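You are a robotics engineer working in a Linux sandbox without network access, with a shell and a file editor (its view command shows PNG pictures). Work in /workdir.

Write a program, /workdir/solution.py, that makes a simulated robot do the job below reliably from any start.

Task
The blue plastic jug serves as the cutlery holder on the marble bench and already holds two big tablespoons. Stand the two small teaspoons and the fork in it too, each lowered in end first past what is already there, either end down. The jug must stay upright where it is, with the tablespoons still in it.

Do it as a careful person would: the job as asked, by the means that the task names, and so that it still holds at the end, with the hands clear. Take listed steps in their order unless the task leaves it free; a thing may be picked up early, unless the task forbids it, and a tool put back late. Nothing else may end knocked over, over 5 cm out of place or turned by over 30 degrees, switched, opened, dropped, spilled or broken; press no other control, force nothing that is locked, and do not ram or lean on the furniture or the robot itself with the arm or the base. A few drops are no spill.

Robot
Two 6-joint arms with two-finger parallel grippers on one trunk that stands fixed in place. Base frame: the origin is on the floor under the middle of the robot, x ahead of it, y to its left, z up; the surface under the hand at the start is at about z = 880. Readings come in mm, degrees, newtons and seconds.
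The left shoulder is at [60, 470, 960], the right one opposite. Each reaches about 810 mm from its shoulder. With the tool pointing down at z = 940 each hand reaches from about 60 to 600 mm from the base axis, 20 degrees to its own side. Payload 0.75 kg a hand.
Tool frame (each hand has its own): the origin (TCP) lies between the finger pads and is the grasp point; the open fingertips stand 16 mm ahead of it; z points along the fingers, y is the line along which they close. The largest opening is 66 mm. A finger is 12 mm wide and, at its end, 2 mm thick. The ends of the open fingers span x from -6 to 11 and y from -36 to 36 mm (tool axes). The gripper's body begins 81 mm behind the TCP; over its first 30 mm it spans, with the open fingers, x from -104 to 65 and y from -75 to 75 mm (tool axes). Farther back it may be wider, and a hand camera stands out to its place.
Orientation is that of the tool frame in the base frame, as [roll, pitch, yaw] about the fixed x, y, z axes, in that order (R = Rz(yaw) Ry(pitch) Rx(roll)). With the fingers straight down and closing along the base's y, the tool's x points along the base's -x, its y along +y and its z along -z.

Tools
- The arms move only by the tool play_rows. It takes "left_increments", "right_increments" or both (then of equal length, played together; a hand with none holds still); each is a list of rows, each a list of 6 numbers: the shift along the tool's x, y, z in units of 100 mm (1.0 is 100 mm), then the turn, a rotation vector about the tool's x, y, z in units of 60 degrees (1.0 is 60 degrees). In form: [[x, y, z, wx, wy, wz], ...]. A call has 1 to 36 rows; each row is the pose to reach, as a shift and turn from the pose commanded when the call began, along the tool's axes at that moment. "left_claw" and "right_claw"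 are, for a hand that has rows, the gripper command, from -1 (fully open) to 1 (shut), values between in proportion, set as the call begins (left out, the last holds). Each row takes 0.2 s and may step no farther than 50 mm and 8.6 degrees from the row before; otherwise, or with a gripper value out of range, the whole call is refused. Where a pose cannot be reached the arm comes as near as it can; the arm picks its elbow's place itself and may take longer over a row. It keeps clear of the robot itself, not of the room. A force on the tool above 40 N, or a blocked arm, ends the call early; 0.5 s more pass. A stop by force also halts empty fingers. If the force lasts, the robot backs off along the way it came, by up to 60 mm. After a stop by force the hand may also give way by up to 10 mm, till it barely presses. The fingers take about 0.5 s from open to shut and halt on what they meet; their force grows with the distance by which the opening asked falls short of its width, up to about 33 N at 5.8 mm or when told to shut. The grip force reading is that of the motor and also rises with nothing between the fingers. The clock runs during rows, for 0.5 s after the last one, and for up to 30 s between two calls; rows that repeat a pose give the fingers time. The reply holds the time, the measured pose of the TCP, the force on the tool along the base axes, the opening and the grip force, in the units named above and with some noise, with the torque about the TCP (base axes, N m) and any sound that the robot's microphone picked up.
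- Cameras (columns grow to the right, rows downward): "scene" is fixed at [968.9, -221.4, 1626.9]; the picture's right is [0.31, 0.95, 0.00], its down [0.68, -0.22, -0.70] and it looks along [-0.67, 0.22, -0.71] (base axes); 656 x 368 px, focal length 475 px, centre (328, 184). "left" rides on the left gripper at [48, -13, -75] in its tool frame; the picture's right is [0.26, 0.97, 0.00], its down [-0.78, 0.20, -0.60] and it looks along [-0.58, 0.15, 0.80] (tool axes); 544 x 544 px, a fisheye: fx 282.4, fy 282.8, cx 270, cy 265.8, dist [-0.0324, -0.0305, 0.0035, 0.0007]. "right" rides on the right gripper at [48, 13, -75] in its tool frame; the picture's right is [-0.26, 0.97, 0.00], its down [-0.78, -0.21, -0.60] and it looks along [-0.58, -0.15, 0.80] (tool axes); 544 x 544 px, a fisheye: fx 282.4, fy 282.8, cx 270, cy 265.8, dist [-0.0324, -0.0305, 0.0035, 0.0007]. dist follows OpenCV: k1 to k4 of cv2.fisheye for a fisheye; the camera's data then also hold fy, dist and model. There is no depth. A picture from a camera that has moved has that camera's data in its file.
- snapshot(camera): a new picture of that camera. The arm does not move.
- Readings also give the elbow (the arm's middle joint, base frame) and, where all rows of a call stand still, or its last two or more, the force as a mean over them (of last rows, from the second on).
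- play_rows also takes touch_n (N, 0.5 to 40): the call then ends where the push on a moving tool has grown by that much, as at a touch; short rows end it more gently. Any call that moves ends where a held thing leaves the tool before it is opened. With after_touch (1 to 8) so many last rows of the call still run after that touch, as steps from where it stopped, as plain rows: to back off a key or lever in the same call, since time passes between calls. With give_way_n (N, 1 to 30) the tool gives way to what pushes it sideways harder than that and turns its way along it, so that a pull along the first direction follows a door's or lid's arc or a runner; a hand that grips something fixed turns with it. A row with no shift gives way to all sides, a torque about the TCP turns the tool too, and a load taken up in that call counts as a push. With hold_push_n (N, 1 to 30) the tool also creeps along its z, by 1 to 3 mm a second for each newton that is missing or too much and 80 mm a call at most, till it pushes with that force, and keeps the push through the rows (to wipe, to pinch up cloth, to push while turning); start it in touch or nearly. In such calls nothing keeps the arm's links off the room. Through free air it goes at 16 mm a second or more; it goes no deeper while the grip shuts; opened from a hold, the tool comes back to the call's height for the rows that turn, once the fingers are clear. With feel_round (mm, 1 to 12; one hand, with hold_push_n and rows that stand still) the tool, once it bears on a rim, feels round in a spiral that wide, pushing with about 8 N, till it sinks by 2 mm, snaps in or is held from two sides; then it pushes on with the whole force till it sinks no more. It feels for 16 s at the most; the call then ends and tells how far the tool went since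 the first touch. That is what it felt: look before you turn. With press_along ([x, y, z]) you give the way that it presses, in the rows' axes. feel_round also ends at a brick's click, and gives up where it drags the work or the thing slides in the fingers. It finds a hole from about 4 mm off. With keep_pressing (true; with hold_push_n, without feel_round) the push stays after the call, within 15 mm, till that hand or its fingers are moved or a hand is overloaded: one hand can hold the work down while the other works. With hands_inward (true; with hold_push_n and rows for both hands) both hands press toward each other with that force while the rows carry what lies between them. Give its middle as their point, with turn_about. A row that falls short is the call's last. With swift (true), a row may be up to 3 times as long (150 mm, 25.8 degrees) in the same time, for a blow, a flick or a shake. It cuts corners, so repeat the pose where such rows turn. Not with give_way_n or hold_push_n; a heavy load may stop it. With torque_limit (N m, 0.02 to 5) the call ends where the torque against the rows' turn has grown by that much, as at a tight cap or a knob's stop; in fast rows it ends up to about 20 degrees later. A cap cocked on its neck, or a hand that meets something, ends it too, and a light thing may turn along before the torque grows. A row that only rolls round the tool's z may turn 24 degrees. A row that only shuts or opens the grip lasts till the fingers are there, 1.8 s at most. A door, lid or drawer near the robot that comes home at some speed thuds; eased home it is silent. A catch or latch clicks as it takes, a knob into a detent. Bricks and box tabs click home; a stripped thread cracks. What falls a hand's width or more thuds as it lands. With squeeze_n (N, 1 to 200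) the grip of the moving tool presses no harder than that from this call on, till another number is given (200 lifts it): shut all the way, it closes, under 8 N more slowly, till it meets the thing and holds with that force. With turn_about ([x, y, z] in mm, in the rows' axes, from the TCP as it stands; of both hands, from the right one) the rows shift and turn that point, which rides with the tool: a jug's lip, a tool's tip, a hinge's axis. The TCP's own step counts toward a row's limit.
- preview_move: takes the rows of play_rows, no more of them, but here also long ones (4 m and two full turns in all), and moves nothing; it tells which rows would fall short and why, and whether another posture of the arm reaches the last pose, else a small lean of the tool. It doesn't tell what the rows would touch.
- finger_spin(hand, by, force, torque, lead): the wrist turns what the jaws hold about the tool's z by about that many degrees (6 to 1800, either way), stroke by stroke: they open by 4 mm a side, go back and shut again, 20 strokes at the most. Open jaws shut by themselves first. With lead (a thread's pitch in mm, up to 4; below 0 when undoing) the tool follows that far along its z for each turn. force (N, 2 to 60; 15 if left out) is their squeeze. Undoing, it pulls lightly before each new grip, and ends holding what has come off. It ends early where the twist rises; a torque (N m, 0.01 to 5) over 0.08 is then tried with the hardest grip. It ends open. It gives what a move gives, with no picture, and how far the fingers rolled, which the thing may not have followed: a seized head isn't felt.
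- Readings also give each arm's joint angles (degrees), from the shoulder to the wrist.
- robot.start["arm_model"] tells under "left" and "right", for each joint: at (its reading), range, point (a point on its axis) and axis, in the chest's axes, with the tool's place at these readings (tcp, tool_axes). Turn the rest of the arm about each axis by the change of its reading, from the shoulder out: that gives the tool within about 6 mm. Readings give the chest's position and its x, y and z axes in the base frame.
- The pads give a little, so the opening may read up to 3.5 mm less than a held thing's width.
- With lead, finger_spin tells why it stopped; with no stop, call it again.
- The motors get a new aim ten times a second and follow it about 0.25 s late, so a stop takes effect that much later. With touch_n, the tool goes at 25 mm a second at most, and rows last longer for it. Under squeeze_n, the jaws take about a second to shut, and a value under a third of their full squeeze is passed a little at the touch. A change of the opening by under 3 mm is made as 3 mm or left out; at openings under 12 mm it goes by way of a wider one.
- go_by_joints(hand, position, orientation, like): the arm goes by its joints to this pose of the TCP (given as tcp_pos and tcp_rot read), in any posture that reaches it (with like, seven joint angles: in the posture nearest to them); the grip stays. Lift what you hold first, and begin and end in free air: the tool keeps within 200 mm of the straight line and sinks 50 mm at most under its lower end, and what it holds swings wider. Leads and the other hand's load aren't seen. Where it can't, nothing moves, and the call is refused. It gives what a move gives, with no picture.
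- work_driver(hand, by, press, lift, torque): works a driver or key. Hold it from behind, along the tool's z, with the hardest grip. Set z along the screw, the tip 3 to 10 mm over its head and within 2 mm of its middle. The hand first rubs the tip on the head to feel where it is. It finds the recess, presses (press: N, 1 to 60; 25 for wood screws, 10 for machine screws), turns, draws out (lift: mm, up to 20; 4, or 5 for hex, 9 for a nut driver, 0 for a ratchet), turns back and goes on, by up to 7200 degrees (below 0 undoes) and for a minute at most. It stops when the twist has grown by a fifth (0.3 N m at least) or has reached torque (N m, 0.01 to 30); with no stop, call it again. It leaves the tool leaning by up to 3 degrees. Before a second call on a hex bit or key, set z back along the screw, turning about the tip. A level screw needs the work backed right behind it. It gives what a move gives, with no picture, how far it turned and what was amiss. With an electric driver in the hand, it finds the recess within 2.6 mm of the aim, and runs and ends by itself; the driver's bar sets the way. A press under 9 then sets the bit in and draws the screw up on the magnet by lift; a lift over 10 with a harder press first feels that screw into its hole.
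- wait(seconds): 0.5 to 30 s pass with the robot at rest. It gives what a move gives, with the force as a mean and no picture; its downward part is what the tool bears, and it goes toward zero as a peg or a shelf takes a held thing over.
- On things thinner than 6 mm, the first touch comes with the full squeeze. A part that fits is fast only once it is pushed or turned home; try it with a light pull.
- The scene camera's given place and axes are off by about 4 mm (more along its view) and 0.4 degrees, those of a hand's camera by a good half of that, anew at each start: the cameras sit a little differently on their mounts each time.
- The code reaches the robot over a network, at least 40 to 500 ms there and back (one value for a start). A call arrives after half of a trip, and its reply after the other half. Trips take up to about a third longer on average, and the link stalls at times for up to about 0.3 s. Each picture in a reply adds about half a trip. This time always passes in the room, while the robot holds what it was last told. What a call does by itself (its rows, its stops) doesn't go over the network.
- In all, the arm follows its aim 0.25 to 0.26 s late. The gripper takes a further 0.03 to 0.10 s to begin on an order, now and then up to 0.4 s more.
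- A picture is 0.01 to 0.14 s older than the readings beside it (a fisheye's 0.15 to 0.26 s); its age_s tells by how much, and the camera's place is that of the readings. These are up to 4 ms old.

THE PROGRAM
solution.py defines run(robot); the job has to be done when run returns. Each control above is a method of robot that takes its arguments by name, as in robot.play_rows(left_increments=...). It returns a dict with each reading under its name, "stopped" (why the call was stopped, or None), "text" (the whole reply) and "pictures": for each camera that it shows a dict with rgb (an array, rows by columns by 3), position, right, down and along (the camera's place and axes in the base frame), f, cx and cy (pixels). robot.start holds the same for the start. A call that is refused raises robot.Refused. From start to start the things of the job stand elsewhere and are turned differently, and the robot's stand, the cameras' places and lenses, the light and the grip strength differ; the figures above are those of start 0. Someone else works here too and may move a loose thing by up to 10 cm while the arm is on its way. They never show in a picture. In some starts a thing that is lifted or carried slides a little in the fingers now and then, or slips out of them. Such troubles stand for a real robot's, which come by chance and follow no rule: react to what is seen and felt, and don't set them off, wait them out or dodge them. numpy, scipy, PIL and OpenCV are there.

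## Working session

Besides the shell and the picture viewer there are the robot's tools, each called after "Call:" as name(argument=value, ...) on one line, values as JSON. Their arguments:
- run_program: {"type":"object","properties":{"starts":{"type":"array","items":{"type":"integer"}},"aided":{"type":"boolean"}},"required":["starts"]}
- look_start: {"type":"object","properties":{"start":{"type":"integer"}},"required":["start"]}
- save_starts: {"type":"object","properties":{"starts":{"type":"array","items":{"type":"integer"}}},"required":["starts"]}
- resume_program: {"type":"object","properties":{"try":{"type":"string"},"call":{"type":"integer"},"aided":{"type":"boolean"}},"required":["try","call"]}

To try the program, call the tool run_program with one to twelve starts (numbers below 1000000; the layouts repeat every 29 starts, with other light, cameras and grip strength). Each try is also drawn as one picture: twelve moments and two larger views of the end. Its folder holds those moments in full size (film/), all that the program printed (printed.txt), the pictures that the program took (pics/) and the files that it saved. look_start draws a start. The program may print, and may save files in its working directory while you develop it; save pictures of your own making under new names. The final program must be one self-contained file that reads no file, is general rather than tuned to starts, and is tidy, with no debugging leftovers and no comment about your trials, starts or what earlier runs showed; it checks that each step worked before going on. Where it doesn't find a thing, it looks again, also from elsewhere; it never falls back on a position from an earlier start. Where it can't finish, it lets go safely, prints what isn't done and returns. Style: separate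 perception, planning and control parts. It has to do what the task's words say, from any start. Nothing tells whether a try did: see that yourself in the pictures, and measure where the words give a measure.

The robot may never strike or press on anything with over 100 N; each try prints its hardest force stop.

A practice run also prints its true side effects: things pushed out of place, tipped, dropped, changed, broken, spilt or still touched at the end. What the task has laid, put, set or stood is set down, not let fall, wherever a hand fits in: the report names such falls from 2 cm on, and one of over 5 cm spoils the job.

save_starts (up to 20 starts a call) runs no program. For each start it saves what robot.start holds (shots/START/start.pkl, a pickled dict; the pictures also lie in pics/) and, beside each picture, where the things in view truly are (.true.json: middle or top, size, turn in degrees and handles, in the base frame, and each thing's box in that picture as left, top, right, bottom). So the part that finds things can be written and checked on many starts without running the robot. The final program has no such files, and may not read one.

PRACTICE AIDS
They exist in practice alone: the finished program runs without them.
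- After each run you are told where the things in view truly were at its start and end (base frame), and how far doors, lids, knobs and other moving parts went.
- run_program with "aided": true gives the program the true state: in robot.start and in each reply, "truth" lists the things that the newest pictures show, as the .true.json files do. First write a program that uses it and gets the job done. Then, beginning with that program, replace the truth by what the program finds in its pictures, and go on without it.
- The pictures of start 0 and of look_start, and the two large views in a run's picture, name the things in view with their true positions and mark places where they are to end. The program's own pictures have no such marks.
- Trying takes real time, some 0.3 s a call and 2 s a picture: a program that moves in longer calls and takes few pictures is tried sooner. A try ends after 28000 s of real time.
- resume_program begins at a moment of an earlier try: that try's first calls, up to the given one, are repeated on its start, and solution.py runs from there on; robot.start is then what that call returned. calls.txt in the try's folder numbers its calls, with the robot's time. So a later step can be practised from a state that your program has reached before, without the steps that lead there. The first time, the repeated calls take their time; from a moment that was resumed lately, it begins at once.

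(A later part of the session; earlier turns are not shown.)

```bash
cd /workdir; cat src/m_control.py src/p_job.py
```

```text
# ----------------------------------------------------------------------------------------------
# Control
# ----------------------------------------------------------------------------------------------

JOINT_GRAIN = 0.12
NARROWEST_HANDLE = 2.5
WIDEST_HANDLE = 13.0


class Setback(Exception):
    """A step did not work; the job can go on from a fresh look."""


class Arm:
    """Moves one arm along joint paths, aiming ahead of each joint by the lag that its friction causes."""

    def __init__(self, robot, hand):
        self.robot, self.hand, self.reading = robot, hand, robot.start
        self.kinematics = Kinematics(robot.start, hand)
        camera = (robot.start["pictures"][hand]["position"] - self.pose.position) @ self.pose.axes
        self.body = Body(self.kinematics, camera)
        self.rest_joints = self.kinematics.solve(Pose(self.kinematics.shoulder + [230, 0, 200], leaning_tool(0, 0)))
        self.aim = self.joints
        self.lag = np.outer([-1, 1], [0.3, 0.95, 0.6, 0.3, 0.35, 0.3])

    @property
    def pose(self):
        axes = Rotation.from_euler("xyz", self.reading[self.hand + "_tcp_rot"], degrees=True).as_matrix()
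        return Pose(np.array(self.reading[self.hand + "_tcp_pos"], float), axes)

    @property
    def joints(self):
        return np.delete(np.array(self.reading[self.hand + "_joint angles"], float), 2)

    @property
    def width(self):
        return self.reading[self.hand + "_gripper_width"]

    def look(self):
        return View(self.robot.snapshot(camera=self.hand)["pictures"][self.hand], self.pose, self.width)

    def reset_aim(self):
        """Make the commanded pose known again by commanding the one that the arm has."""
        self.aim = self.joints
        pose = self.kinematics.pose(self.aim)
        try:
            self.reading = self.robot.go_by_joints(
                hand=self.hand, position=pose.position.tolist(),
                orientation=Rotation.from_matrix(pose.axes).as_euler("xyz", degrees=True).tolist(),
                like=list(self.reading[self.hand + "_joint angles"]))
        except self.robot.Refused:
            self.aim = self.joints

    def rear_up(self):
        """Lift the hand from wherever it starts by leaning the whole arm back."""
        self.follow(joint_path(self.kinematics, [self.joints, self.joints - [0, 12, 0, 0, 0, 0]], 30.0), free=False)
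        self.reset_aim()

    def follow(self, path, free=True):
        """Play a joint path; in free air, what is left of the error corrects the lag."""
        start, stretch, aims = self.joints, np.zeros(6), []
        ahead = self.aim - start
        for joints, step in zip(path, np.diff(np.vstack([start, path]), axis=0)):
            stretch = np.where(step * stretch < 0, step, stretch + step)
            ahead = np.where(np.abs(stretch) > JOINT_GRAIN, np.where(stretch > 0, self.lag[1], self.lag[0]), ahead)
            aims.append(joints + ahead)
        self._play(np.array(aims + aims[-1:]))
        fell_short = (path[-1] - self.joints) * stretch > 0
        went_one_way = np.isclose(stretch, path[-1] - start) & (np.abs(self.joints - start) > JOINT_GRAIN)
        telling = (np.abs(stretch) > 1.5) | (np.abs(stretch) > JOINT_GRAIN) & (fell_short | went_one_way)
        for joint in np.flatnonzero(telling & free):
            self.lag[int(stretch[joint] > 0), joint] = np.clip((self.aim - self.joints)[joint], -2.5, 2.5)

    def _play(self, aims):
        if not (self.kinematics.slack(aims) > -MIN_WRIST_BEND + 1).all():
            raise Setback(f"the {self.hand} arm cannot reach that far")
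        aims = within_row_limits(self.kinematics, np.vstack([self.aim, aims]))
        while len(aims):
            start, poses = self.kinematics.pose(self.aim), self.kinematics.pose(aims[:36])
            swings = turn_vector(start.axes.T @ poses.axes)
            count = np.argmax(np.r_[np.linalg.norm(swings, axis=1), 180] > 120)
            rows = np.c_[(poses.position - start.position) @ start.axes / 100, swings / 60][:count]
            self.aim, aims = aims[count - 1], aims[count:]
            self._send(rows.tolist())

    def _send(self, rows, **more):
        try:
            self.reading = self.robot.play_rows(**{self.hand + "_increments": rows}, **more)
            trouble = self.reading["stopped"] or next((key for key in self.reading if "out of reach" in key), None)
        except self.robot.Refused as refusal:
            trouble = str(refusal)
        if trouble:
            self.reset_aim()
            raise Setback(f"the {self.hand} arm stopped: {trouble}")

    def go(self, goal, room):
        corners = plan_route(self.body, room, self.joints, goal)
        if corners is None:
            raise Setback(f"there is no clear way for the {self.hand} arm")
        self.follow(joint_path(self.kinematics, corners, 32.0 if self.body.hold is None else 24.0))

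    def slide(self, pose, step=12.0, free=True):
        """Move the tool straight to a pose."""
        self.follow(self.kinematics.line(self.kinematics.pose(self.joints), pose, step), free)

    def come_down(self, pose):
        """Bring the tool to just above a pose, with every joint already sliding the way that leads down."""
        self.slide(pose.shifted(32 * UP), 8.0)
        for height in (22.0, 14.0):
            if self.pose.position[2] > pose.position[2] + height + 2.0:
                self.slide(pose.shifted(height * UP), 8.0)

    def touch_down(self, pose, give=14.0):
        """Lower the tool step by step until something holds it back, then take most of the push off.

        The joints stick and slip, so only a lag beyond those that the tool has lately made up counts.
        """
        def height():
            return self.pose.position[2] - pose.position[2]

        def aim_at(goal):
            self._play(np.array([self.kinematics.solve(pose.shifted(goal * UP)) + lead] * 2))

        lead = self.aim - self.kinematics.solve(pose.shifted(height() * UP))
        lag, free_lag = 0.0, 4.5
        for goal in np.arange(height() - 2.0, -give, -2.0):
            aim_at(goal)
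            earlier, lag = lag, height() - goal
            if lag < earlier + 0.8:
                free_lag = max(free_lag - 1.2, earlier, lag)
            elif lag > free_lag + 3.3:
                aim_at(goal + lag - free_lag - 1.0)
                return

    def withdraw(self):
        """Draw the open fingers back along themselves, then up as far as the arm reaches."""
        back, up = way_out(self.pose)
        path = np.r_[self.kinematics.line(self.pose, back, 7.0), self.kinematics.line(back, up, 10.0)]
        self.follow(path[:max(1, np.argmin(np.r_[self.kinematics.slack(path) > -2, False]))], free=False)

    def grip(self, opening, rows=4):
        self._send([[0.0] * 6] * rows, **{self.hand + "_claw": 1 - 2 * opening / FULL_OPENING})
        self.body.opening = opening or self.width

    def pinch(self, hold):
        """Shut the fingers, and open them again unless they have met something as wide as a handle."""
        self.grip(0.0, rows=6)
        self.body.hold = hold
        if not self.holds() or self.width > WIDEST_HANDLE:
            self.let_go(GRASP_OPENING)

    def let_go(self, opening=RELEASE_OPENING):
        self.grip(opening, rows=5)
        self.body.hold = None

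    def holds(self):
        return self.body.hold is not None and self.width > NARROWEST_HANDLE

    def check_hold(self):
        if not self.holds():
            raise Setback(f"there is nothing in the {self.hand} hand")


# ----------------------------------------------------------------------------------------------
# The job
# ----------------------------------------------------------------------------------------------

class Job:
    MAX_MOVES = 20

    def __init__(self, robot):
        self.robot = robot
        self.arms = {hand: Arm(robot, hand) for hand in ("left", "right")}
        self.room = Room()
        self.missing = Counter({TEASPOON: 2, FORK: 1})
        self.searched_out = set()
        self.hints = []
        self.parked = set()
        self.taken_from = None
        self.spent_spots = []
        self.failures = Counter()

    # Looking

    def park(self, *hands):
        for hand in set(hands or self.arms) - self.parked:
            arm = self.arms[hand]
            arm.go(arm.rest_joints, self.room)
            self.parked.add(hand)

    def use(self, hand):
        """The arm to work with, once the other one is out of its way."""
        self.park(*(set(self.arms) - {hand}))
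        self.parked.discard(hand)
        return self.arms[hand]

    def look(self, plan):
        """A view from whichever arm has the better plan for it, or None if neither has one."""
        plans = [(found[0] + 0.5 * (hand in self.parked), hand, found[1]) for hand, arm in self.arms.items()
                 if (found := plan(replace(arm.body, opening=FULL_OPENING), self.room, arm.joints))]
        if not plans:
            return None
        _, hand, joints = min(plans, key=lambda found: found[0])
        arm = self.use(hand)
        arm.go(joints, self.room)
        if arm.body.opening < FULL_OPENING:
            arm.grip(FULL_OPENING)
        view = arm.look()
        self.room.take_in(view)
        return view

    def look_at_scene(self):
        """Find the jug, the bare bench and likely pieces with the fixed camera."""
        self.park()
        view = View(self.robot.snapshot(camera="scene")["pictures"]["scene"])
        self.room.note_jug(find_jug(view))
        self.room.take_in(view)
        self.hints = [piece for piece in find_pieces(view, *REACHED_AREA) if self.room.may_hold(piece)]

    def look_into_jug(self):
        """Find the rim, and the sectors that the handle and the cutlery take up."""
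        for sideways_cost in (1.0, 0.1):
            view = self.room.jug and self.look(partial(plan_jug_look, sideways_cost=sideways_cost))
            rim = view and fit_rim(view, self.room.jug.rim, 120)
            if rim:
                self.room.note_jug(np.r_[rim.centre[:2], BENCH_Z])
                jug = self.room.jug
                if not jug.added:
                    jug.set_sectors(stem_sectors(view, rim), handle_sectors(view, rim))
                jug.occupied = occupied_sectors(view, rim)
                return
            self.look_at_scene()
            for target in self.room.sweep():
                if self.room.jug is None and (view := self.look(partial(plan_bench_look, target=target))):
                    self.room.note_jug(find_jug(view))
        raise Setback("the jug's rim was not found")

    def look_for(self, shape, target, slants=(0.0, 170.0)):
        """Look for a shape round a place, from above and then from the side, where the glare falls elsewhere."""
        for slant in slants:
            view = self.look(partial(plan_bench_look, target=target, slant=slant))
            seen = [] if view is None else find_pieces(view, target - 210, target + 210)
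            seen = [piece for piece in seen if piece.score > SURE_SCORE and self.room.may_hold(piece)]
            self.room.note_pieces(seen, target)
            if seen := [piece for piece in seen if piece.shape is shape]:
                return min(seen, key=lambda piece: level_distance(piece.centre, target))
        return None

    def search(self, shape, everywhere):
        """A piece of this shape, just seen from close by; None if there is none."""
        known = [piece.centre for piece in self.room.pieces if piece.shape is shape]
        hinted = [hint.centre for hint in self.hints if hint.shape is shape and hint.score > 0.35][:3]
        places = known + hinted + (self.room.sweep() if everywhere else [])
        for index, target in enumerate(places):
            if any(level_distance(target, earlier) < 40 for earlier in places[:index]):
                continue
            piece = self.look_for(shape, target) if index < len(known + hinted) else self.look_for(shape, target, [0])
            if piece and level_distance(piece.centre, target) > 110:
                piece = self.look_for(shape, piece.centre)
            if piece:
                return piece
        return None

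    def next_piece(self):
        """The piece to work on, teaspoons first; None once a last look finds the bench clear of them."""
        for shape in self.missing:
            if self.missing[shape] > 0 and shape not in self.searched_out:
                if piece := self.search(shape, everywhere=True):
                    return piece
                self.searched_out.add(shape)
        self.look_at_scene()
        self.hints = [hint for hint in self.hints if hint.score > 0.4]
        return next(filter(None, (self.search(shape, everywhere=False) for shape in self.missing)), None)

    # Handling

    def take(self, arm, piece, grasp):
        """Come down on the piece, correcting by the hand's camera, pinch it and lift it."""
        arm.grip(GRASP_OPENING, rows=1)
        above = grasp.look_pose(piece.centre, piece.heading, LOOK_HEIGHTS[0])
        arm.go(arm.kinematics.solve(above), self.room)
        score, fit = track_piece(arm.look(), piece, above.axes[:, 1])
        if score < 0.4 or level_distance(fit.centre, piece.centre) > 45:
            raise Setback(f"the {piece.shape.name} is not where it was")
        arm.slide(grasp.look_pose(fit.centre, fit.heading, LOOK_HEIGHTS[1]).untwisted(fit.twist), 16.0)
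        score, fit = track_piece(arm.look(), fit.piece, above.axes[:, 1], fit)
        if score < 0.33 or np.abs(fit.twist).max() > 11:
            raise Setback(f"the {piece.shape.name} was lost from view")
        pose = grasp.pose(fit.centre, fit.heading).untwisted(fit.twist)
        arm.come_down(pose)
        arm.touch_down(pose)
        if grasp.roll:
            arm.grip(ROLLED_OPENING)
            arm.touch_down(pose)
        self.room.note_pieces([], piece.centre, within=1.0)
        self.taken_from = fit.piece
        arm.pinch(grasp.hold())
        arm.slide(pose.shifted(45 * UP), 8.0, free=False)
        arm.check_hold()

    def lay_down(self, arm, spot):
        """Set what the arm holds down on the bench and leave it."""
        pose = arm.body.hold.grasp.pose(spot.centre, spot.heading)
        arm.go(arm.kinematics.solve(pose.shifted(45 * UP)), self.room)
        arm.check_hold()
        arm.come_down(pose)
        arm.touch_down(pose)
        arm.let_go()
        self.room.note_pieces([spot], spot.centre, within=1.0)
        arm.slide(pose.shifted(60 * UP), free=False)

    def choose_placing(self, arm):
        placing = plan_placing(arm.body, self.room, arm.body.hold)
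        if placing is None:
            raise Setback(f"there is no way into the jug for the {arm.body.hold.shape.name}")
        return placing

    def carry_to_jug(self, arm):
        """Hang what the arm holds over the jug; returns its way in and the rim as this hand sees it."""
        body, placing = arm.body, self.choose_placing(arm)
        entry = placing.joints(body, self.room.jug.rim, ENTRY_HEIGHT)
        for sideways_cost, travel_cost in ((0.1, 1 / 15), (1.0, 1 / 100)):
            if look := plan_jug_look(body, self.room, entry, sideways_cost, travel_cost):
                arm.go(look[1], self.room)
                if rim := fit_rim(arm.look(), self.room.jug.rim, 30):
                    break
        else:
            raise Setback("the jug is not where it was")
        arm.go(placing.joints(body, rim.centre, ENTRY_HEIGHT), self.room)
        arm.check_hold()
        if body.hold.shape is TEASPOON and abs(pivot := find_pivot(arm.look(), arm.pose, body.hold)) > 1:
            body.hold = body.hold.pivoted(pivot)
            placing = self.choose_placing(arm)
            arm.go(placing.joints(body, rim.centre, ENTRY_HEIGHT), self.room)
        return placing, rim.piece

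    def lower_into_jug(self, arm, placing, rim):
        """Lower what the arm holds to the jug's floor, steering by the rim."""
        fit = OutlineFit(rim, DESCENT_SPREAD)
        for start, stop in zip(DESCENT_STOPS, DESCENT_STOPS[1:]):
            view = arm.look()
            fit.add(view, blue_excess(view), (24.0, 12.0, 6.0, 3.0, 2.0))
            heights = np.r_[np.linspace(start, stop, int((start - stop) / 8) + 2)[1:], 0.0]
            way = placing.joints(arm.body, fit.centre, heights, fit.twist)
            arm.follow(way[:-1])
            arm.check_hold()
        arm.touch_down(arm.kinematics.pose(way[-1]), give=10.0)
        arm.check_hold()

    def stand_in_jug(self, arm):
        """Stand what the arm holds in the jug, and see that it leans on the wall there."""
        jug, shape = self.room.jug, arm.body.hold.shape
        placing, rim = self.carry_to_jug(arm)
        self.lower_into_jug(arm, placing, rim)
        arm.let_go()
        self.missing[shape] -= 1
        before = jug.occupied
        jug.add(placing.resting(shape, placing.side))
        arm.withdraw()
        self.look_into_jug()
        side = new_side(before, jug.occupied, placing.side)
        if side is None:
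            print(f"A {shape.name} was let go in the jug but does not show; looking for it round the jug.")
            self.look_for(shape, jug.foot)
            return
        if abs(wrap(side - placing.side)) > 15:
            jug.replace_last(placing.resting(shape, side))
        print(f"A {shape.name} stands in the jug.")

    def empty_hands(self):
        """Lay what is still held back where it was taken from."""
        for hand, arm in self.arms.items():
            if arm.holds():
                self.lay_down(self.use(hand), self.taken_from)
            elif arm.body.hold is not None:
                arm.let_go()

    def work_on(self, piece):
        bodies = {hand: arm.body for hand, arm in self.arms.items()}
        move = plan_move(bodies, self.room, piece, self.spent_spots, self.failures)
        if move is None:
            raise Setback(f"the {piece.shape.name} cannot be taken where it lies")
        arm = self.use(move.hand)
        self.failures[approach(move.hand, move.grasp)] += 1
        self.take(arm, piece, move.grasp)
        if move.spot is None:
            self.stand_in_jug(arm)
            self.spent_spots, self.failures = [], Counter()
        else:
            self.lay_down(arm, move.spot)
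            self.spent_spots.append(move.spot)
            self.failures[approach(move.hand, move.grasp)] -= 1

    def work(self):
        self.room.note_jug(find_jug(View(self.robot.start["pictures"]["scene"])))
        for arm in self.arms.values():
            arm.rear_up()
        troubled = True
        for _ in range(self.MAX_MOVES):
            try:
                if troubled:
                    self.empty_hands()
                    self.look_at_scene()
                    self.look_into_jug()
                    troubled = False
                piece = self.next_piece()
                if piece is None:
                    break
                self.work_on(piece)
            except Setback as setback:
                print(f"Setback: {setback}.")
                troubled = True

    def finish(self):
        """Leave the hands empty and clear, and say what is not done."""
        for step in (self.empty_hands, self.park):
            try:
                step()
            except Setback as setback:
                print(f"Setback: {setback}.")
        undone = [f"{count} {shape.name}" for shape, count in self.missing.items() if count > 0]
        print("Not seen to stand in the jug: " + " and ".join(undone) + "." if undone else "All three are in the jug.")


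def run(robot):
    job = Job(robot)
    try:
        job.work()
    finally:
        job.finish()
```

```bash
cd /workdir; cat src/b_see.py src/c_see2.py
```

```text
# ----------------------------------------------------------------------------------------------
# Perception
# ----------------------------------------------------------------------------------------------

EDGE_CONTRAST = 4.0
HAND_SPREAD = (40, 40, 7, 20, 3, 3, 3)
SCENE_SPREAD = (40, 40, 4, 20, 0.01, 0.01, 0.01)
DESCENT_SPREAD = (8, 8, 7, 0.01, 2.5, 2.5, 0.7)
RIM_SPREAD = (40, 40, 6, 0.01, 0.7, 0.7, 0.7)
SURE_SCORE = 0.5
SECTORS = np.arange(0.0, 360.0, 3.0)


class Camera:
    """Where a camera is and how it maps points to pixels.

    A hand's camera is truly turned by some degrees about the TCP (the pivot) from where it is
    read; that unknown turn is called the twist.
    """

    def __init__(self, data, pivot=None):
        self.position = np.array(data["position"], float)
        self.axes = np.array([data["right"], data["down"], data["along"]], float)
        self.focal = np.array([data["f"], data.get("fy", data["f"])])
        self.centre = np.array([data["cx"], data["cy"]])
        self.distortion = data.get("dist")
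        self.pivot = self.position if pivot is None else pivot

    def project(self, points, twist=None):
        points = np.asarray(points, float)
        if twist is not None:
            points = self.pivot + (points - self.pivot) @ turn(twist)
        local = (points - self.position) @ self.axes.T
        if self.distortion is None:
            scale = 1.0 / np.maximum(local[..., 2], 1e-6)
        else:
            radius = np.hypot(local[..., 0], local[..., 1]) + 1e-9
            angle = np.minimum(np.arctan2(radius, local[..., 2]), 1.4)
            scale = angle * np.polyval([*self.distortion[::-1], 1.0], angle ** 2) / radius
        return self.centre + self.focal * local[..., :2] * scale[..., None]


class View(Camera):
    """A picture with its camera; `usable` leaves out the lens's dark border and the fingers."""

    def __init__(self, picture, hand_pose=None, opening=None):
        super().__init__(picture, None if hand_pose is None else hand_pose.position)
        self.rgb = np.ascontiguousarray(picture["rgb"][..., :3], np.float32)
        self.grey = self.rgb.mean(axis=2)
        self.white = np.percentile(self.grey, 99.8)
        self.on_hand = hand_pose is not None
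        self.spread = HAND_SPREAD if self.on_hand else SCENE_SPREAD
        usable = np.zeros(self.grey.shape, np.uint8)
        usable[2:-2, 2:-2] = 1
        if self.on_hand:
            rows, columns = np.indices(usable.shape)
            usable[np.hypot(columns - self.centre[0], rows - self.centre[1]) > 272] = 0
            z = np.array([20.0, 8, -5, -18, -28, -38, -45, -50, -55, -62, -70, -81])
            palm = np.stack([np.c_[np.full(11, -30.0), np.linspace(-75, 75, 11), np.full(11, height)]
                             for height in (-71.0, -90.0)], 1)
            for sections in (palm, *(finger_corners(z, opening, side, 1.2) for side in (-1, 1))):
                pixels = self.project(hand_pose.place(sections)).astype(np.int32)
                for pair in zip(pixels, pixels[1:]):
                    cv2.fillConvexPoly(usable, cv2.convexHull(np.concatenate(pair)), 0)
        self.usable = usable

    @staticmethod
    def sample(image, pixels):
        flat = pixels.reshape(len(pixels), -1, 2).astype(np.float32)
        values = cv2.remap(image, flat[..., 0], flat[..., 1], cv2.INTER_LINEAR)
        return values.reshape(pixels.shape[:-1] + image.shape[2:])

    def shows(self, pixels):
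        return self.sample(self.usable, pixels) > 0


class Grid:
    """Square cells over a level rectangle; rows run along x and columns along y."""

    def __init__(self, low, high, cell, z):
        self.low, self.cell = np.array(low[:2], float), cell
        x, y = np.meshgrid(np.arange(low[0], high[0], cell), np.arange(low[1], high[1], cell),
                           indexing="ij")
        self.points = np.stack([x, y, np.full_like(x, z)], -1)

    def read(self, values, points):
        index = (np.asarray(points)[..., :2] - self.low) / self.cell
        return map_coordinates(values, np.moveaxis(index, -1, 0), order=1, mode="nearest")


@dataclass
class Piece:
    """A piece of cutlery lying level; its heading runs from the handle to the head."""
    shape: Shape
    centre: np.ndarray
    heading: float
    score: float = 0.0

    def at(self, from_handle_end):
        offset = np.asarray(from_handle_end, float)[..., None] - self.shape.length / 2
        return self.centre + offset * toward(self.heading)

    def spine(self):
        return self.at(np.linspace(0, self.shape.length, 13))

    def distance(self, points):
        along = (np.asarray(points) - self.centre) @ toward(self.heading)
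        return level_distance(points, self.at(np.clip(along + self.shape.length / 2, 0, self.shape.length)))


class OutlineFit:
    """Place of a level outline and the camera's twist, from the edges in one or more views.

    The views of one fit are taken with the hand in much the same posture, so they share the twist.
    The state is position (3), heading and twist (3).
    """

    def __init__(self, guess, spread, twist=(0.0, 0.0, 0.0)):
        self.shape = guess.shape
        self.state = np.r_[guess.centre, guess.heading, twist]
        self.prior, self.spread = np.r_[self.state[:4], 0.0, 0.0, 0.0], np.array(spread, float)
        self.matches = []

    centre = property(lambda self: self.state[:3].copy())
    heading = property(lambda self: self.state[3])
    twist = property(lambda self: self.state[4:].copy())
    piece = property(lambda self: Piece(self.shape, self.centre, self.heading))

    @staticmethod
    def pixels(view, state, points):
        return view.project(state[:3] + points @ rot_z(state[3]).T, state[4:])

    def add(self, view, image, reaches=(6.0, 4.0, 2.5, 2.0)):
        """Take in one more view; returns for each outline point how well an edge bears it out."""
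        image = cv2.GaussianBlur(image, (0, 0), 0.7)
        self.matches.append(None)
        for reach in reaches:
            self.matches[-1] = self._match(view, image, reach)[0]
            self.state = least_squares(self._misfit, self.state, x_scale=self.spread, max_nfev=12).x
        return self._match(view, image, 2.0)[1]

    def _match(self, view, image, reach):
        points, normals = self.shape.points, self.shape.normals
        at = self.pixels(view, self.state, points)
        tangent = self.pixels(view, self.state, points + 0.1 * np.cross(UP, normals)) - at
        tangent /= np.linalg.norm(tangent, axis=1, keepdims=True)
        across = tangent[:, ::-1] * [-1, 1]
        steps = np.arange(-reach - 0.5, reach + 0.75, 0.25)
        probe = at[:, None] + steps[:, None] * across[:, None]
        profile, shown = view.sample(image, probe), view.shows(probe)
        slope = np.maximum(profile[:, :-4] - profile[:, 4:], 0) * (shown[:, :-4] & shown[:, 4:])
        steps = steps[2:-2]
        best = np.argmax(slope * np.exp(-0.5 * (steps / reach) ** 2), axis=1)
        contrast = slope[np.arange(len(best)), best]
        edge = at + steps[best, None] * across
        askew = np.diff(view.sample(image, edge[:, None] + [[-0.5], [0.5]] * tangent[:, None]))[:, 0]
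        strength = contrast ** 2 / (contrast ** 2 + 4 * askew ** 2 + EDGE_CONTRAST ** 2)
        seen = shown.mean(axis=1) > 0.4
        support = np.where(shown.all(axis=1), strength * np.exp(-0.5 * (steps[best] / 1.0) ** 2), np.nan)
        return (view, points[seen], edge[seen], across[seen], strength[seen]), support

    def _misfit(self, state):
        misfit = [(state - self.prior) / self.spread]
        for view, points, edge, across, strength in self.matches:
            gap = np.sum((self.pixels(view, state, points) - edge) * across, axis=1)
            misfit.append(0.7 * np.sqrt(strength) * gap / (1 + gap ** 2) ** 0.25)
        return np.concatenate(misfit)


def edge_field(view, image, grid, twist=None):
    """Edges of an image laid on the grid, as the two parts of a gradient that is cut to unit length."""
    pixels = view.project(grid.points, twist)
    top = cv2.GaussianBlur(view.sample(image, pixels), (0, 0), 0.6)
    valid = cv2.erode(view.shows(pixels).astype(np.uint8), np.ones((3, 3), np.uint8))
    dx, dy = np.gradient(top)
    weight = valid / np.sqrt(dx ** 2 + dy ** 2 + (1.5 * EDGE_CONTRAST) ** 2)
    return [cv2.GaussianBlur(part * weight, (0, 0), 0.5) for part in (dx, dy)]


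def outline_kernels(shape, heading, cell):
    points = shape.points @ rot_z(heading).T / cell
    inward = -shape.normals @ rot_z(heading).T
    half = np.ceil(np.abs(points[:, :2]).max(axis=0)).astype(int) + 1
    corner = np.floor(points[:, :2]).astype(int)
    kernels = np.zeros((2, *(2 * half + 1)), np.float32)
    for step in product((0, 1), repeat=2):
        share = np.prod(1 - np.abs(points[:, :2] - corner - step), axis=1) / len(points)
        for kernel, value in zip(kernels, inward.T):
            np.add.at(kernel, tuple((corner + half + step).T), share * value)
    return kernels


def outline_guesses(edges, grid, shape, headings, count):
    """The places on the grid where the shape's outline best matches the edges."""
    best = np.full(grid.points.shape[:2], -1.0, np.float32)
    best_heading = np.zeros_like(best)
    for heading in headings:
        score = sum(cv2.filter2D(channel, -1, kernel, borderType=cv2.BORDER_CONSTANT)
                    for channel, kernel in zip(edges, outline_kernels(shape, heading, grid.cell)))
        best_heading[score > best] = heading
        best = np.maximum(best, score)
    peaks = np.argwhere((best == cv2.dilate(best, np.ones((13, 13), np.uint8))) & (best > 0.1))
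    peaks = sorted(map(tuple, peaks), key=lambda peak: -best[peak])[:count]
    return [Piece(shape, grid.points[p].copy(), float(best_heading[p]), float(best[p])) for p in peaks]


def fit_piece(fit, view, *reaches):
    """Take a view into a piece's fit and tell how well it is borne out.

    The piece must be bright and on marble, and all of its parts must show.  Points that are hidden,
    or lost in a glare that is wider than a handle, count for a little.
    """
    shape, support = fit.shape, fit.add(view, view.grey, *reaches)
    shown = np.isfinite(support)
    if shown.sum() < 10:
        return 0.0
    points = shape.points + np.multiply.outer([-1.5, 2.5, 2.5], shape.normals)
    points[2, :, 1] += 6.0 * np.sign(shape.points[:, 1])
    inside, outside, beside = view.sample(view.grey, fit.pixels(view, fit.state, points)) / view.white
    support = np.where(shown, np.maximum(support, 0.4 * (np.minimum(outside, beside) > 0.93)), 0.3)
    by_part = [support[shape.parts == part].mean() for part in np.unique(shape.parts)]
    brightness = np.percentile(inside[shown], 30) / 0.8, np.percentile(outside[shown], 30) / 0.42
    return (0.6 * support.mean() + 0.4 * min(by_part)) * np.prod(np.minimum(brightness, 1.0))


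def find_pieces(view, low, high):
    """What may be cutlery lying on the bench within a rectangle, the surest first."""
    grid = Grid(low, high, 1.6, BENCH_Z + PIECE_Z)
    edges = edge_field(view, view.grey, grid)
    found = []
    for shape in (TEASPOON, FORK):
        for guess in outline_guesses(edges, grid, shape, np.arange(0, 360, 3.0), 16):
            found.append(replace(guess, score=fit_piece(OutlineFit(guess, view.spread), view)))
    kept = []
    for piece in sorted(found, key=lambda p: -p.score):
        if all(np.median(other.distance(piece.spine())) > 8 for other in kept):
            kept.append(piece)
    return kept


def track_piece(view, piece, pitch_axis, earlier=None):
    """Score and fit of a piece near its expected place in a slanting view, where the twist tells most.

    An earlier fit of the same piece, from much the same posture, is carried on.
    """
    reach = np.abs(piece.spine() - piece.centre).max(axis=0) + 70
    grid = Grid(piece.centre - reach, piece.centre + reach, 1.6, BENCH_Z + PIECE_Z)
    fits = [(0.0, None)]
    for twist in np.outer([0.0, -3.0, 3.0, -6.0, 6.0], pitch_axis):
        edges = edge_field(view, view.grey, grid, twist)
        for guess in outline_guesses(edges, grid, piece.shape, piece.heading + np.arange(-18, 19, 2.0), 2):
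            fit = OutlineFit(guess, HAND_SPREAD, twist)
            if earlier is not None:
                fit.matches = list(earlier.matches)
            fits.append((fit_piece(fit, view, (8.0, 5.0, 2.5, 2.0)), fit))
    if earlier is not None:
        fits.append((fit_piece(earlier, view, (14.0, 8.0, 4.0, 2.5, 2.0)), earlier))
    return max(fits, key=lambda scored: scored[0])


def disc(radius):
    return cv2.getStructuringElement(cv2.MORPH_ELLIPSE, (2 * int(round(radius)) + 1,) * 2)


def blueness(view):
    """0 on grey things, about 1 on the jug, whether lit or shaded."""
    red, green, blue = cv2.GaussianBlur(view.rgb, (0, 0), 0.6).transpose(2, 0, 1)
    return np.clip(2.0 * (blue - np.maximum(red, 0.9 * green)) / (blue + 12.0), 0.0, 1.0)


def find_jug(view):
    """Foot of the jug's axis, where both its base and its mouth would lie on blue; None if unseen."""
    blue = cv2.morphologyEx(((blueness(view) > 0.6) * view.usable).astype(np.float32), cv2.MORPH_CLOSE, disc(3))
    cover = 0.0
    for height, radius in ((0.0, JUG_BASE_RADIUS), (JUG_HEIGHT, JUG_RIM_RADIUS)):
        grid = Grid(*WORK_AREA, 2.0, BENCH_Z + height)
        kernel = disc(radius / grid.cell).astype(np.float32)
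        cover = cover + cv2.filter2D(view.sample(blue, view.project(grid.points)), -1, kernel / kernel.sum()) / 2
    if cover.max() < 0.6:
        return None
    return np.r_[grid.points[cover > cover.max() - 0.01][:, :2].mean(axis=0), BENCH_Z]


def blue_excess(view):
    return 0.3 * (view.rgb[..., 2] - view.rgb[..., 0])


def fit_rim(view, near, reach):
    """Fit of the jug's rim within reach of a place, or None if it does not show there."""
    blue = blue_excess(view)
    span = reach + JUG_RIM_RADIUS + 10
    grid = Grid(near - span, near + span, 3.0, near[2])
    fits = []
    for guess in outline_guesses(edge_field(view, blue, grid), grid, JUG_RIM, [0.0], 3):
        fit = OutlineFit(guess, RIM_SPREAD)
        support = fit.add(view, blue, (10.0, 6.0, 3.0, 2.0))
        borne_out = np.nansum(support) > max(10, 0.4 * np.isfinite(support).sum())
        if borne_out and np.linalg.norm(fit.centre - near) < reach:
            fits.append((np.nansum(support), fit))
    return max(fits, key=lambda scored: scored[0])[1] if fits else None


def sector_points(radii, heights):
    """Points at the given radii and heights over the jug's foot, in a row for each sector."""
    return toward(SECTORS)[:, None] * np.reshape(radii, (-1, 1)) + np.multiply.outer(heights, UP)


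def sample_sectors(view, rim, image, radii, heights):
    pixels = view.project(rim.centre - JUG_HEIGHT * UP + sector_points(radii, heights), rim.twist)
    return np.where(view.shows(pixels), view.sample(image, pixels), np.nan)


def paleness(view):
    red, _, blue = cv2.GaussianBlur(view.rgb, (0, 0), 0.6).transpose(2, 0, 1)
    return red / (blue + 30)


def stem_sectors(view, rim):
    """Sectors where something pale, and narrower than a sheen, runs from inside the jug across its rim."""
    pale = sample_sectors(view, rim, paleness(view), np.arange(44.0, 57.0, 2.0), JUG_HEIGHT)
    pale = white_tophat(np.nan_to_num(pale), (15, 1), mode="wrap")
    return (maximum_filter1d(pale, 3, axis=0, mode="wrap") > 0.12).all(axis=1)


def occupied_sectors(view, rim):
    """Sectors where a pale handle leans toward the jug's wall, whether or not it reaches the rim."""
    pale = np.nan_to_num(sample_sectors(view, rim, paleness(view), np.linspace(38, 49, 7), np.linspace(88, 118, 7)))
    ridge = pale - (np.roll(pale, 5, axis=0) + np.roll(pale, -5, axis=0)) / 2
    return np.median(maximum_filter1d(ridge, 3, axis=0, mode="wrap"), axis=1) > 0.13


def new_side(before, after, expected):
    """The side nearest to the expected one that has become occupied, or None."""
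    fresh = SECTORS[after & ~maximum_filter1d(before, 7, mode="wrap")]
    if len(fresh) < 2:
        return None
    nearest = fresh[np.abs(wrap(fresh - expected)).argmin()]
    offsets = wrap(fresh - nearest)
    return nearest + offsets[np.abs(offsets) < 25].mean()


def handle_sectors(view, rim):
    """Sectors where the blue of a handle shows beside the jug."""
    blue = (blueness(view) > 0.7).astype(np.float32)
    body = sector_points([JUG_RIM_RADIUS + 5, JUG_BASE_RADIUS + 10], [0.0, -JUG_HEIGHT]).reshape(-1, 3)
    cv2.fillConvexPoly(blue, cv2.convexHull(view.project(rim.centre + body, rim.twist).astype(np.int32)), 0.0)
    shown = np.nansum(sample_sectors(view, rim, blue, *JUG_HANDLE.T), axis=1)
    return shown > max(3.0, 0.8 * shown.max())


def pale_contrast(view, points):
    """How much paler the outline round some points is than the blue about it."""
    outline = cv2.convexHull(np.round(8 * view.project(points)).astype(np.int32))
    zones = np.zeros_like(view.usable)
    cv2.polylines(zones, [outline], True, 1, 6, shift=3)
    cv2.fillConvexPoly(zones, outline, 2, shift=3)
    around, inside = (view.rgb[..., 0][zones * view.usable == zone] for zone in (1, 2))
    if min(len(around), len(inside)) < 25:
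        return 0.0
    return (inside.mean() - around.mean()) * min(1.0, np.sqrt(len(inside) / 90))


def find_pivot(view, pose, hold):
    """By how much a teaspoon held over the jug has turned about the pinch; 0 if its bowl does not show."""
    contrast, pitch = max((pale_contrast(view, hold.pivoted(pitch, yaw).place(pose, TEASPOON_BOWL)), pitch)
                          for pitch, yaw in product(range(-10, 21), range(-5, 6)))
    return pitch if contrast > 15 else 0.0


def bare_bench(view, grid):
    """Cells where the view shows plain marble; veins and cutlery, thin and bright, count as such."""
    pixels = view.project(grid.points)
    seen = view.shows(pixels)
    rgb = view.sample(cv2.GaussianBlur(view.rgb, (0, 0), 1.0), pixels) + 8.0
    light = rgb.mean(axis=2)
    tint = cv2.GaussianBlur(np.dstack([rgb[..., 0] - rgb[..., 2], 2 * rgb[..., 1] - rgb[..., 0] - rgb[..., 2]])
                            / light[..., None], (0, 0), 1.0)
    likely = seen & (light > 0.75 * np.percentile(light[seen], 75)) & (np.abs(tint).max(axis=2) < 0.3)
    if likely.sum() < 500:
        return np.zeros_like(seen)
    off_tint = np.abs(tint - np.median(tint[likely], axis=0)) / [0.13, 0.055]
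    level = np.log(cv2.morphologyEx(light, cv2.MORPH_OPEN, disc(16 / grid.cell)))
    step = np.hypot(*np.gradient(cv2.GaussianBlur(level, (0, 0), 0.8))) / grid.cell
    bare = seen & (off_tint.max(axis=2) < 1) & (light > 0.5 * np.median(light[likely])) & (step < 0.022)
    bare = cv2.morphologyEx(bare.astype(np.uint8), cv2.MORPH_OPEN, disc(14 / grid.cell))
    count, label, stats, _ = cv2.connectedComponentsWithStats(bare)
    return (bare > 0) & (stats[:, cv2.CC_STAT_AREA] * grid.cell ** 2 > 9000)[label]
```

```bash
cd /workdir; cat dev/dbg.py dev/sum.py dev/tr.sh dev/build.sh dev/t_plan.py dev/t_force.py; ls runs | tail -30
```

```text
# ---- development wrappers (never part of the final file) ----
import pickle, time, traceback
np.set_printoptions(suppress=True, precision=1, linewidth=220)
_L=[]; _F=open('trace.txt','w'); _T={'truth':None,'t':0}
def _p(*a):
    print(f"[{_T['t']:5.0f}]",*a,file=_F,flush=True)
class _Robot:
    def __init__(s,r): s.r=r; s.start=r.start; s.Refused=r.Refused; s.n=0
    def __getattr__(s,k):
        def f(**kw):
            o=getattr(s.r,k)(**kw); s.n+=1; _T['t']=o.get('time_s',_T['t'])
            if o.get('truth') is not None: _T['truth']=o['truth']
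            x=[(a,o[a]) for a in o if 'sound' in a or 'heard' in a or 'micro' in a]
            if x or o.get('stopped'): _p('  call',s.n,k,'STOP',str(o.get('stopped'))[:90],x)
            if k=='snapshot':
                c=kw['camera']; a=_J.arms.get(c)
                _L.append(dict(n=s.n,cam=c,pic=o['pictures'][c],pose=(a.pose.position,a.pose.axes) if a else None,width=a.width if a else None,q=a.joints if a else None,truth=o.get('truth'),tag=traceback.extract_stack()[-3].name))
            return o
        return f
def _near(p):
    T=[t for t in _T['truth'] or [] if t['name'] in('teaspoon','fork')]
    return min(T,key=lambda t:np.linalg.norm(np.array(t['centre'])-p),default=None)
def _wrap(owner,name,show):
    g=globals(); f=g[name] if owner is None else getattr(owner,name)
    def w(*a,**k):
        t=time.process_time(); r=f(*a,**k); m=show(r,*a,**k)
        if m is not None: _p(name,m,f'({time.process_time()-t:.1f}s)' if time.process_time()-t>2 else '')
        return r
    if owner is None: g[name]=w
    else: setattr(owner,name,w)
_ps=lambda p:f'{p.shape.name[0]}({p.centre[0]:.0f},{p.centre[1]:.0f},{wrap(p.heading):.0f}){p.score:.2f}'
_wrap(None,'find_pieces',lambda r,*a:f'#{len(_L)-1} '+' '.join(map(_ps,r[:4])))
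_wrap(None,'track_piece',lambda r,*a:('mid ' if len(a)>3 else '')+f'#{len(_L)-1} {r[0]:.2f} {r[1] and r[1].state}')
_wrap(None,'fit_rim',lambda r,v,near,reach:f'#{len(_L)-1} {r and (r.centre,r.centre-near,r.twist)}')
_wrap(None,'plan_move',lambda r,*a,**k:r and f'{r.hand} c{r.cost:.1f} from{r.grasp.from_end:.0f} lean{r.grasp.lean} spin{r.grasp.spin} roll{r.grasp.roll} '+(_ps(r.spot) if r.spot else ''))
_wrap(Jug,'set_sectors',lambda r,s,a,b:None if a.all() else f'stems {SECTORS[a].astype(int).tolist()[::2]} handle {SECTORS[b]}')
def _held(arm,tag):
    h=arm.body.hold
    if _T['truth'] is None or h is None: return
    if traceback.extract_stack()[-3].name=='lay_down': return
    if traceback.extract_stack()[-3].name=='lower_into_jug' and arm.pose.place(h.foot[None])[0,2]-884>16: return
    _J.robot.snapshot(camera=arm.hand); _L[-1]['tag']=tag; _L[-1]['grasp']=(h.shape.name,h.grasp.from_end,h.grasp.lean,h.grasp.spin,h.grasp.roll)
    c=arm.pose.place(h.at([h.shape.solid_length/2]))[0]; d=arm.pose.axes@h.axes[:,0]; t=_near(c)
    A=arm.pose.axes@h.axes; J=[x['top'] for x in _T['truth'] if x['name']=='jug']
    _p(f'   held #{len(_L)-1} w',arm.width,'model',c,'true-model',t and np.array(t['centre'])-c,t and f"dyaw{wrap(t['yaw']-heading_of(-A[:,1])):.0f} dtilt{t['tilt']-np.degrees(np.arccos(A[2,2])):.0f} {t['foot_top_z']}",'jug',J and J[0][:2])
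def _grip(r,arm,opening,rows=4):
    return f'{arm.hand} {opening} -> {arm.width} F{arm.reading[arm.hand+"_gripper_force"]} at {arm.pose.position} {arm.reading[arm.hand+"_ft_force"]} q{arm.joints.round()}' if rows>4 else None
_wrap(Arm,'grip',_grip)
_wrap(None,'new_side',lambda r,*a:f'{r}')
_td=Arm.touch_down; _pl=Arm._play; _S=[]; _R=[]
def _play(arm,aims):
    _pl(arm,aims); r=arm.reading; h=arm.hand
    _R.append(dict(t=_T['t'],who=[f.name for f in traceback.extract_stack()[-7:-1]],aim=arm.aim.copy(),q=arm.joints,p=arm.pose.position,F=r[h+'_ft_force'],T=r[h+'_wrist_torque'],h=h,lag=arm.lag.copy(),pa=arm.kinematics.pose(arm.aim).position))
    _S.append((arm.pose.position.copy(),arm.reading[arm.hand+'_ft_force'][2]))
Arm._play=_play
def _touch(arm,pose,**k):
    _S[:]=[(arm.pose.position.copy(),arm.reading[arm.hand+'_ft_force'][2])]
    try: _td(arm,pose,**k)
    finally:
        z=np.array([p[2] for p,_ in _S])-pose.position[2]
        _p('touch_down err',arm.pose.position-pose.position,f'from {_S[0][0]-pose.position}')
        _p('  steps',' '.join(f'{a:.1f}' for a in -np.diff(z)),'| F',' '.join(f'{f:.0f}' for _,f in _S))
Arm.touch_down=_touch
_wrap(None,'find_pivot',lambda r,*a:f'#{len(_L)-1} {r}')
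_oa=OutlineFit.add
def _add(s,view,im,*a):
    r=_oa(s,view,im,*a)
    if traceback.extract_stack()[-2].name=='lower_into_jug': _p(f'  rim #{len(_L)-1}',s.centre,s.twist,f'{np.nansum(r):.0f}/{np.isfinite(r).sum()}')
    return r
OutlineFit.add=_add
_ch=Arm.check_hold
def _check(arm): _held(arm,'check'); _ch(arm)
Arm.check_hold=_check
_rs=Placing.resting
def _rest(s,sh,side): _p('placed',s.foot,'side',side,'swing',s.swing,f'c{s.cost:.1f}'); return _rs(s,sh,side)
Placing.resting=_rest
_print=print
def print(*a,**k):
    _print(*a,**k) if k else _print(str(a[0])[:110])
    if 'file' not in k: _p('PRINT',str(a[0])[:60])
def run(robot):
    global _J
    _J=Job(_Robot(robot))
    try: _J.work()
    finally:
        _J.finish()
        _p('calls',_J.robot.n); pickle.dump(_L,open('log.pkl','wb')); pickle.dump(_R,open('steps.pkl','wb'))

def _injug():
    T=_T['truth'] or []; J=[x['top'] for x in T if x['name']=='jug']
    if not J: return
    for t in T:
        d=np.array(t.get('centre',[0,0,0]))-J[0]
        if t['name'] in('teaspoon','fork','tablespoon') and np.hypot(*d[:2])<110:
            _p('   in jug',t['name'],f"r{np.hypot(*d[:2]):.0f} side{heading_of(d)%360:.0f} z{t['centre'][2]:.0f} {t['foot_top_z']} tilt{t['tilt']}")
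_wrap(Job,'look_into_jug',lambda r,s:_injug())
import sys,re,glob
for d in sorted(glob.glob(f'/workdir/runs/{sys.argv[1]}_*'),key=lambda d:int(d.split('start')[1])):
    L=open(d+'/trace.txt').read().replace('[ ','[').split('\n'); out=[]; blocks=[]; prev=False; held=None
    for l in L:
        if 'in jug' in l:
            if not prev: blocks.append([])
            m=re.search(r'in jug (\w+) r(\d+) side(\d+) z(\d+) \[(\d+)\.0, (\d+)',l); blocks[-1].append((m[1],*map(int,m.groups()[1:])))
        prev='in jug' in l
        if 'held #' in l: held=l
        if 'find_pivot' in l: piv=l.split()[-1]
        if 'plan_move' in l: piv=''
        if 'touch_down err' in l: err=float(re.search(r'err \[([^\]]*)\]',l)[1].split()[2])
        if 'placed' in l and '4.' in l and held:
            m=re.search(r'dyaw(\S+) dtilt(\S+) \[(\d+)',held); f=[float(x) for x in re.search(r'placed \[([^\]]*)\]',l)[1].split()]
            out.append(f"r{(f[0]**2+f[1]**2)**.5:.0f} p{piv} "+(f"dt{m[2]} z{int(m[3])-884}" if m else '?')+f" e{err:.0f}"); held=None
        if 'Setback' in l: out.append('!'+l.split('Setback: ')[1][4:40])
        if 'heard' in l: out.append('SOUND '+l.split('heard')[1][3:20])
    print(d.split('start')[1],'|'.join(out))
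    if blocks:
        import math
        xy=lambda b:(b[1]*math.cos(math.radians(b[2])),b[1]*math.sin(math.radians(b[2])))
        T=lambda B:sorted([b for b in B if b[0]=='tablespoon'],key=lambda b:b[3])
        print('    end:',' '.join(f'{b[0][0]}{b[3]}' for b in blocks[-1] if b[0]!='tablespoon'),'T moved',[round(math.dist(xy(a),xy(b))) for a,b in zip(T(blocks[0]),T(blocks[-1]))],L[-2].strip())
#!/bin/bash
# compact trace: tr.sh run [extra exclusion pattern]
cut -c1-190 /workdir/runs/$1/trace.txt | grep -v "find_pieces\|set_sectors\|track_piece\|mid #\|PRINT A\|new_side${2:+\|$2}" | sed 's/array(//g; s/, *\[[^[]*$//; s/  */ /g; s/\[ /[/g'
#!/bin/bash
# usage: build.sh [extra files appended]
cd /workdir; cat src/[a-y]_*.py "$@" > solution.py; python3 -m py_compile solution.py && wc -l solution.py; rm -rf __pycache__
from lib import *
def setup(s):
    st,T=start(s); v=start_view(st,'scene'); room=Room(); foot=find_jug(v); room.jug=Jug(foot)
    J=[x for x in T if x['name']=='measuring jug']
    if not J: return None
    y=J[0]['yaw']; d=wrap(SECTORS-y); room.jug.set_sectors((d>-4)&(d<30),abs(d)<4)
    room.pieces=[Piece(TEASPOON if t['name']=='teaspoon' else FORK,np.r_[t['centre'][:2],884],t['yaw']+90) for t in T if t['name'] in('teaspoon','fork')]
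    room.pieces.sort(key=lambda p:p.shape.length)
    room.take_in(v)
    # stand-in for hand views
    X=room.grid.points; cl=[t for t in T if t['name'] in('tea glass','arak glass','coffee cup')]
    if cl: room.votes[(X[...,0]<cl[0]['centre'][0]-65)&(X[...,0]>room.front_edge)]=1
    room.update_clutter()
    B={h:Body(Kinematics(st,h),np.array([48,13*(1 if h=='right' else -1),-75.])) for h in('left','right')}
    return room,B,y
if __name__=='__main__':
  for s in range(int(sys.argv[1]),int(sys.argv[2])):
    r=setup(s)
    if not r: continue
    room,B,y=r; out=f'{s:2d} e{room.front_edge:.0f}'; t0=time.time()
    for p in list(room.pieces):
        m=plan_move(B,room,p,[],Counter()); out+=' | '+p.shape.name[0]
        if m and m.spot:
            out+=f' R({m.hand[0]}{m.cost:.1f})'; room.pieces[[q is p for q in room.pieces].index(True)]=p=m.spot; m=plan_move(B,room,p,[p],Counter())
        if not m or m.spot: out+=' NONE'; continue
        h=m.grasp.hold(); pl=plan_placing(B[m.hand],room,h); b=replace(B[m.hand],opening=19)
        q=b.kinematics.solve(pl.pose(h,room.jug.foot,0))
        out+=f' {m.hand[0]}{m.grasp.lean:.0f} c{m.cost:.1f}/{pl.cost:.1f} {"U" if m.grasp.spin else ""} s{wrap(pl.side-y):4.0f} r{np.hypot(*pl.foot[:2]):.0f} w{np.linalg.norm(pl.swing):.0f} l{np.degrees(np.arccos(abs((pl.axes@h.axes)[2,0]))):.0f} g{b.clearance(q,room.things_distance):.0f} E{b.kinematics.solve(pl.pose(h,room.jug.foot,CHECKED_HEIGHTS))[:,2].min():.0f}'
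        room.jug.add(pl.resting(p.shape,pl.side)); room.pieces=[q for q in room.pieces if q is not p]
    print(out,f'{time.time()-t0:.0f}s',flush=True)
import pickle,sys,glob,numpy as np
R=[dict(r,run=f[14:-10]) for a in sys.argv[1:] for f in glob.glob(f'/workdir/runs/{a}_*/steps.pkl') for r in pickle.load(open(f,'rb'))]
e=np.array([r['q'][2] for r in R]); F=np.array([np.linalg.norm(r['F']) for r in R])
for lo in range(20,150,10):
    m=(e>=lo)&(e<lo+10)
    if m.any(): print(lo,m.sum(),np.percentile(F[m],[50,95,100]).round())
for i in np.argsort(-F)[:8]: print(R[i]['run'],R[i]['t'],R[i]['who'][-3:],R[i]['q'],R[i]['F'])
017_start5
017_start9
018_start0
018_start1
018_start10
018_start3
018_start4
018_start6
018_start7
018_start8
019_start11
019_start12
019_start13
019_start14
019_start15
019_start16
019_start17
019_start18
019_start19
019_start8
020_start11
020_start20
020_start21
020_start22
020_start23
020_start24
020_start25
020_start26
020_start27
020_start28
```

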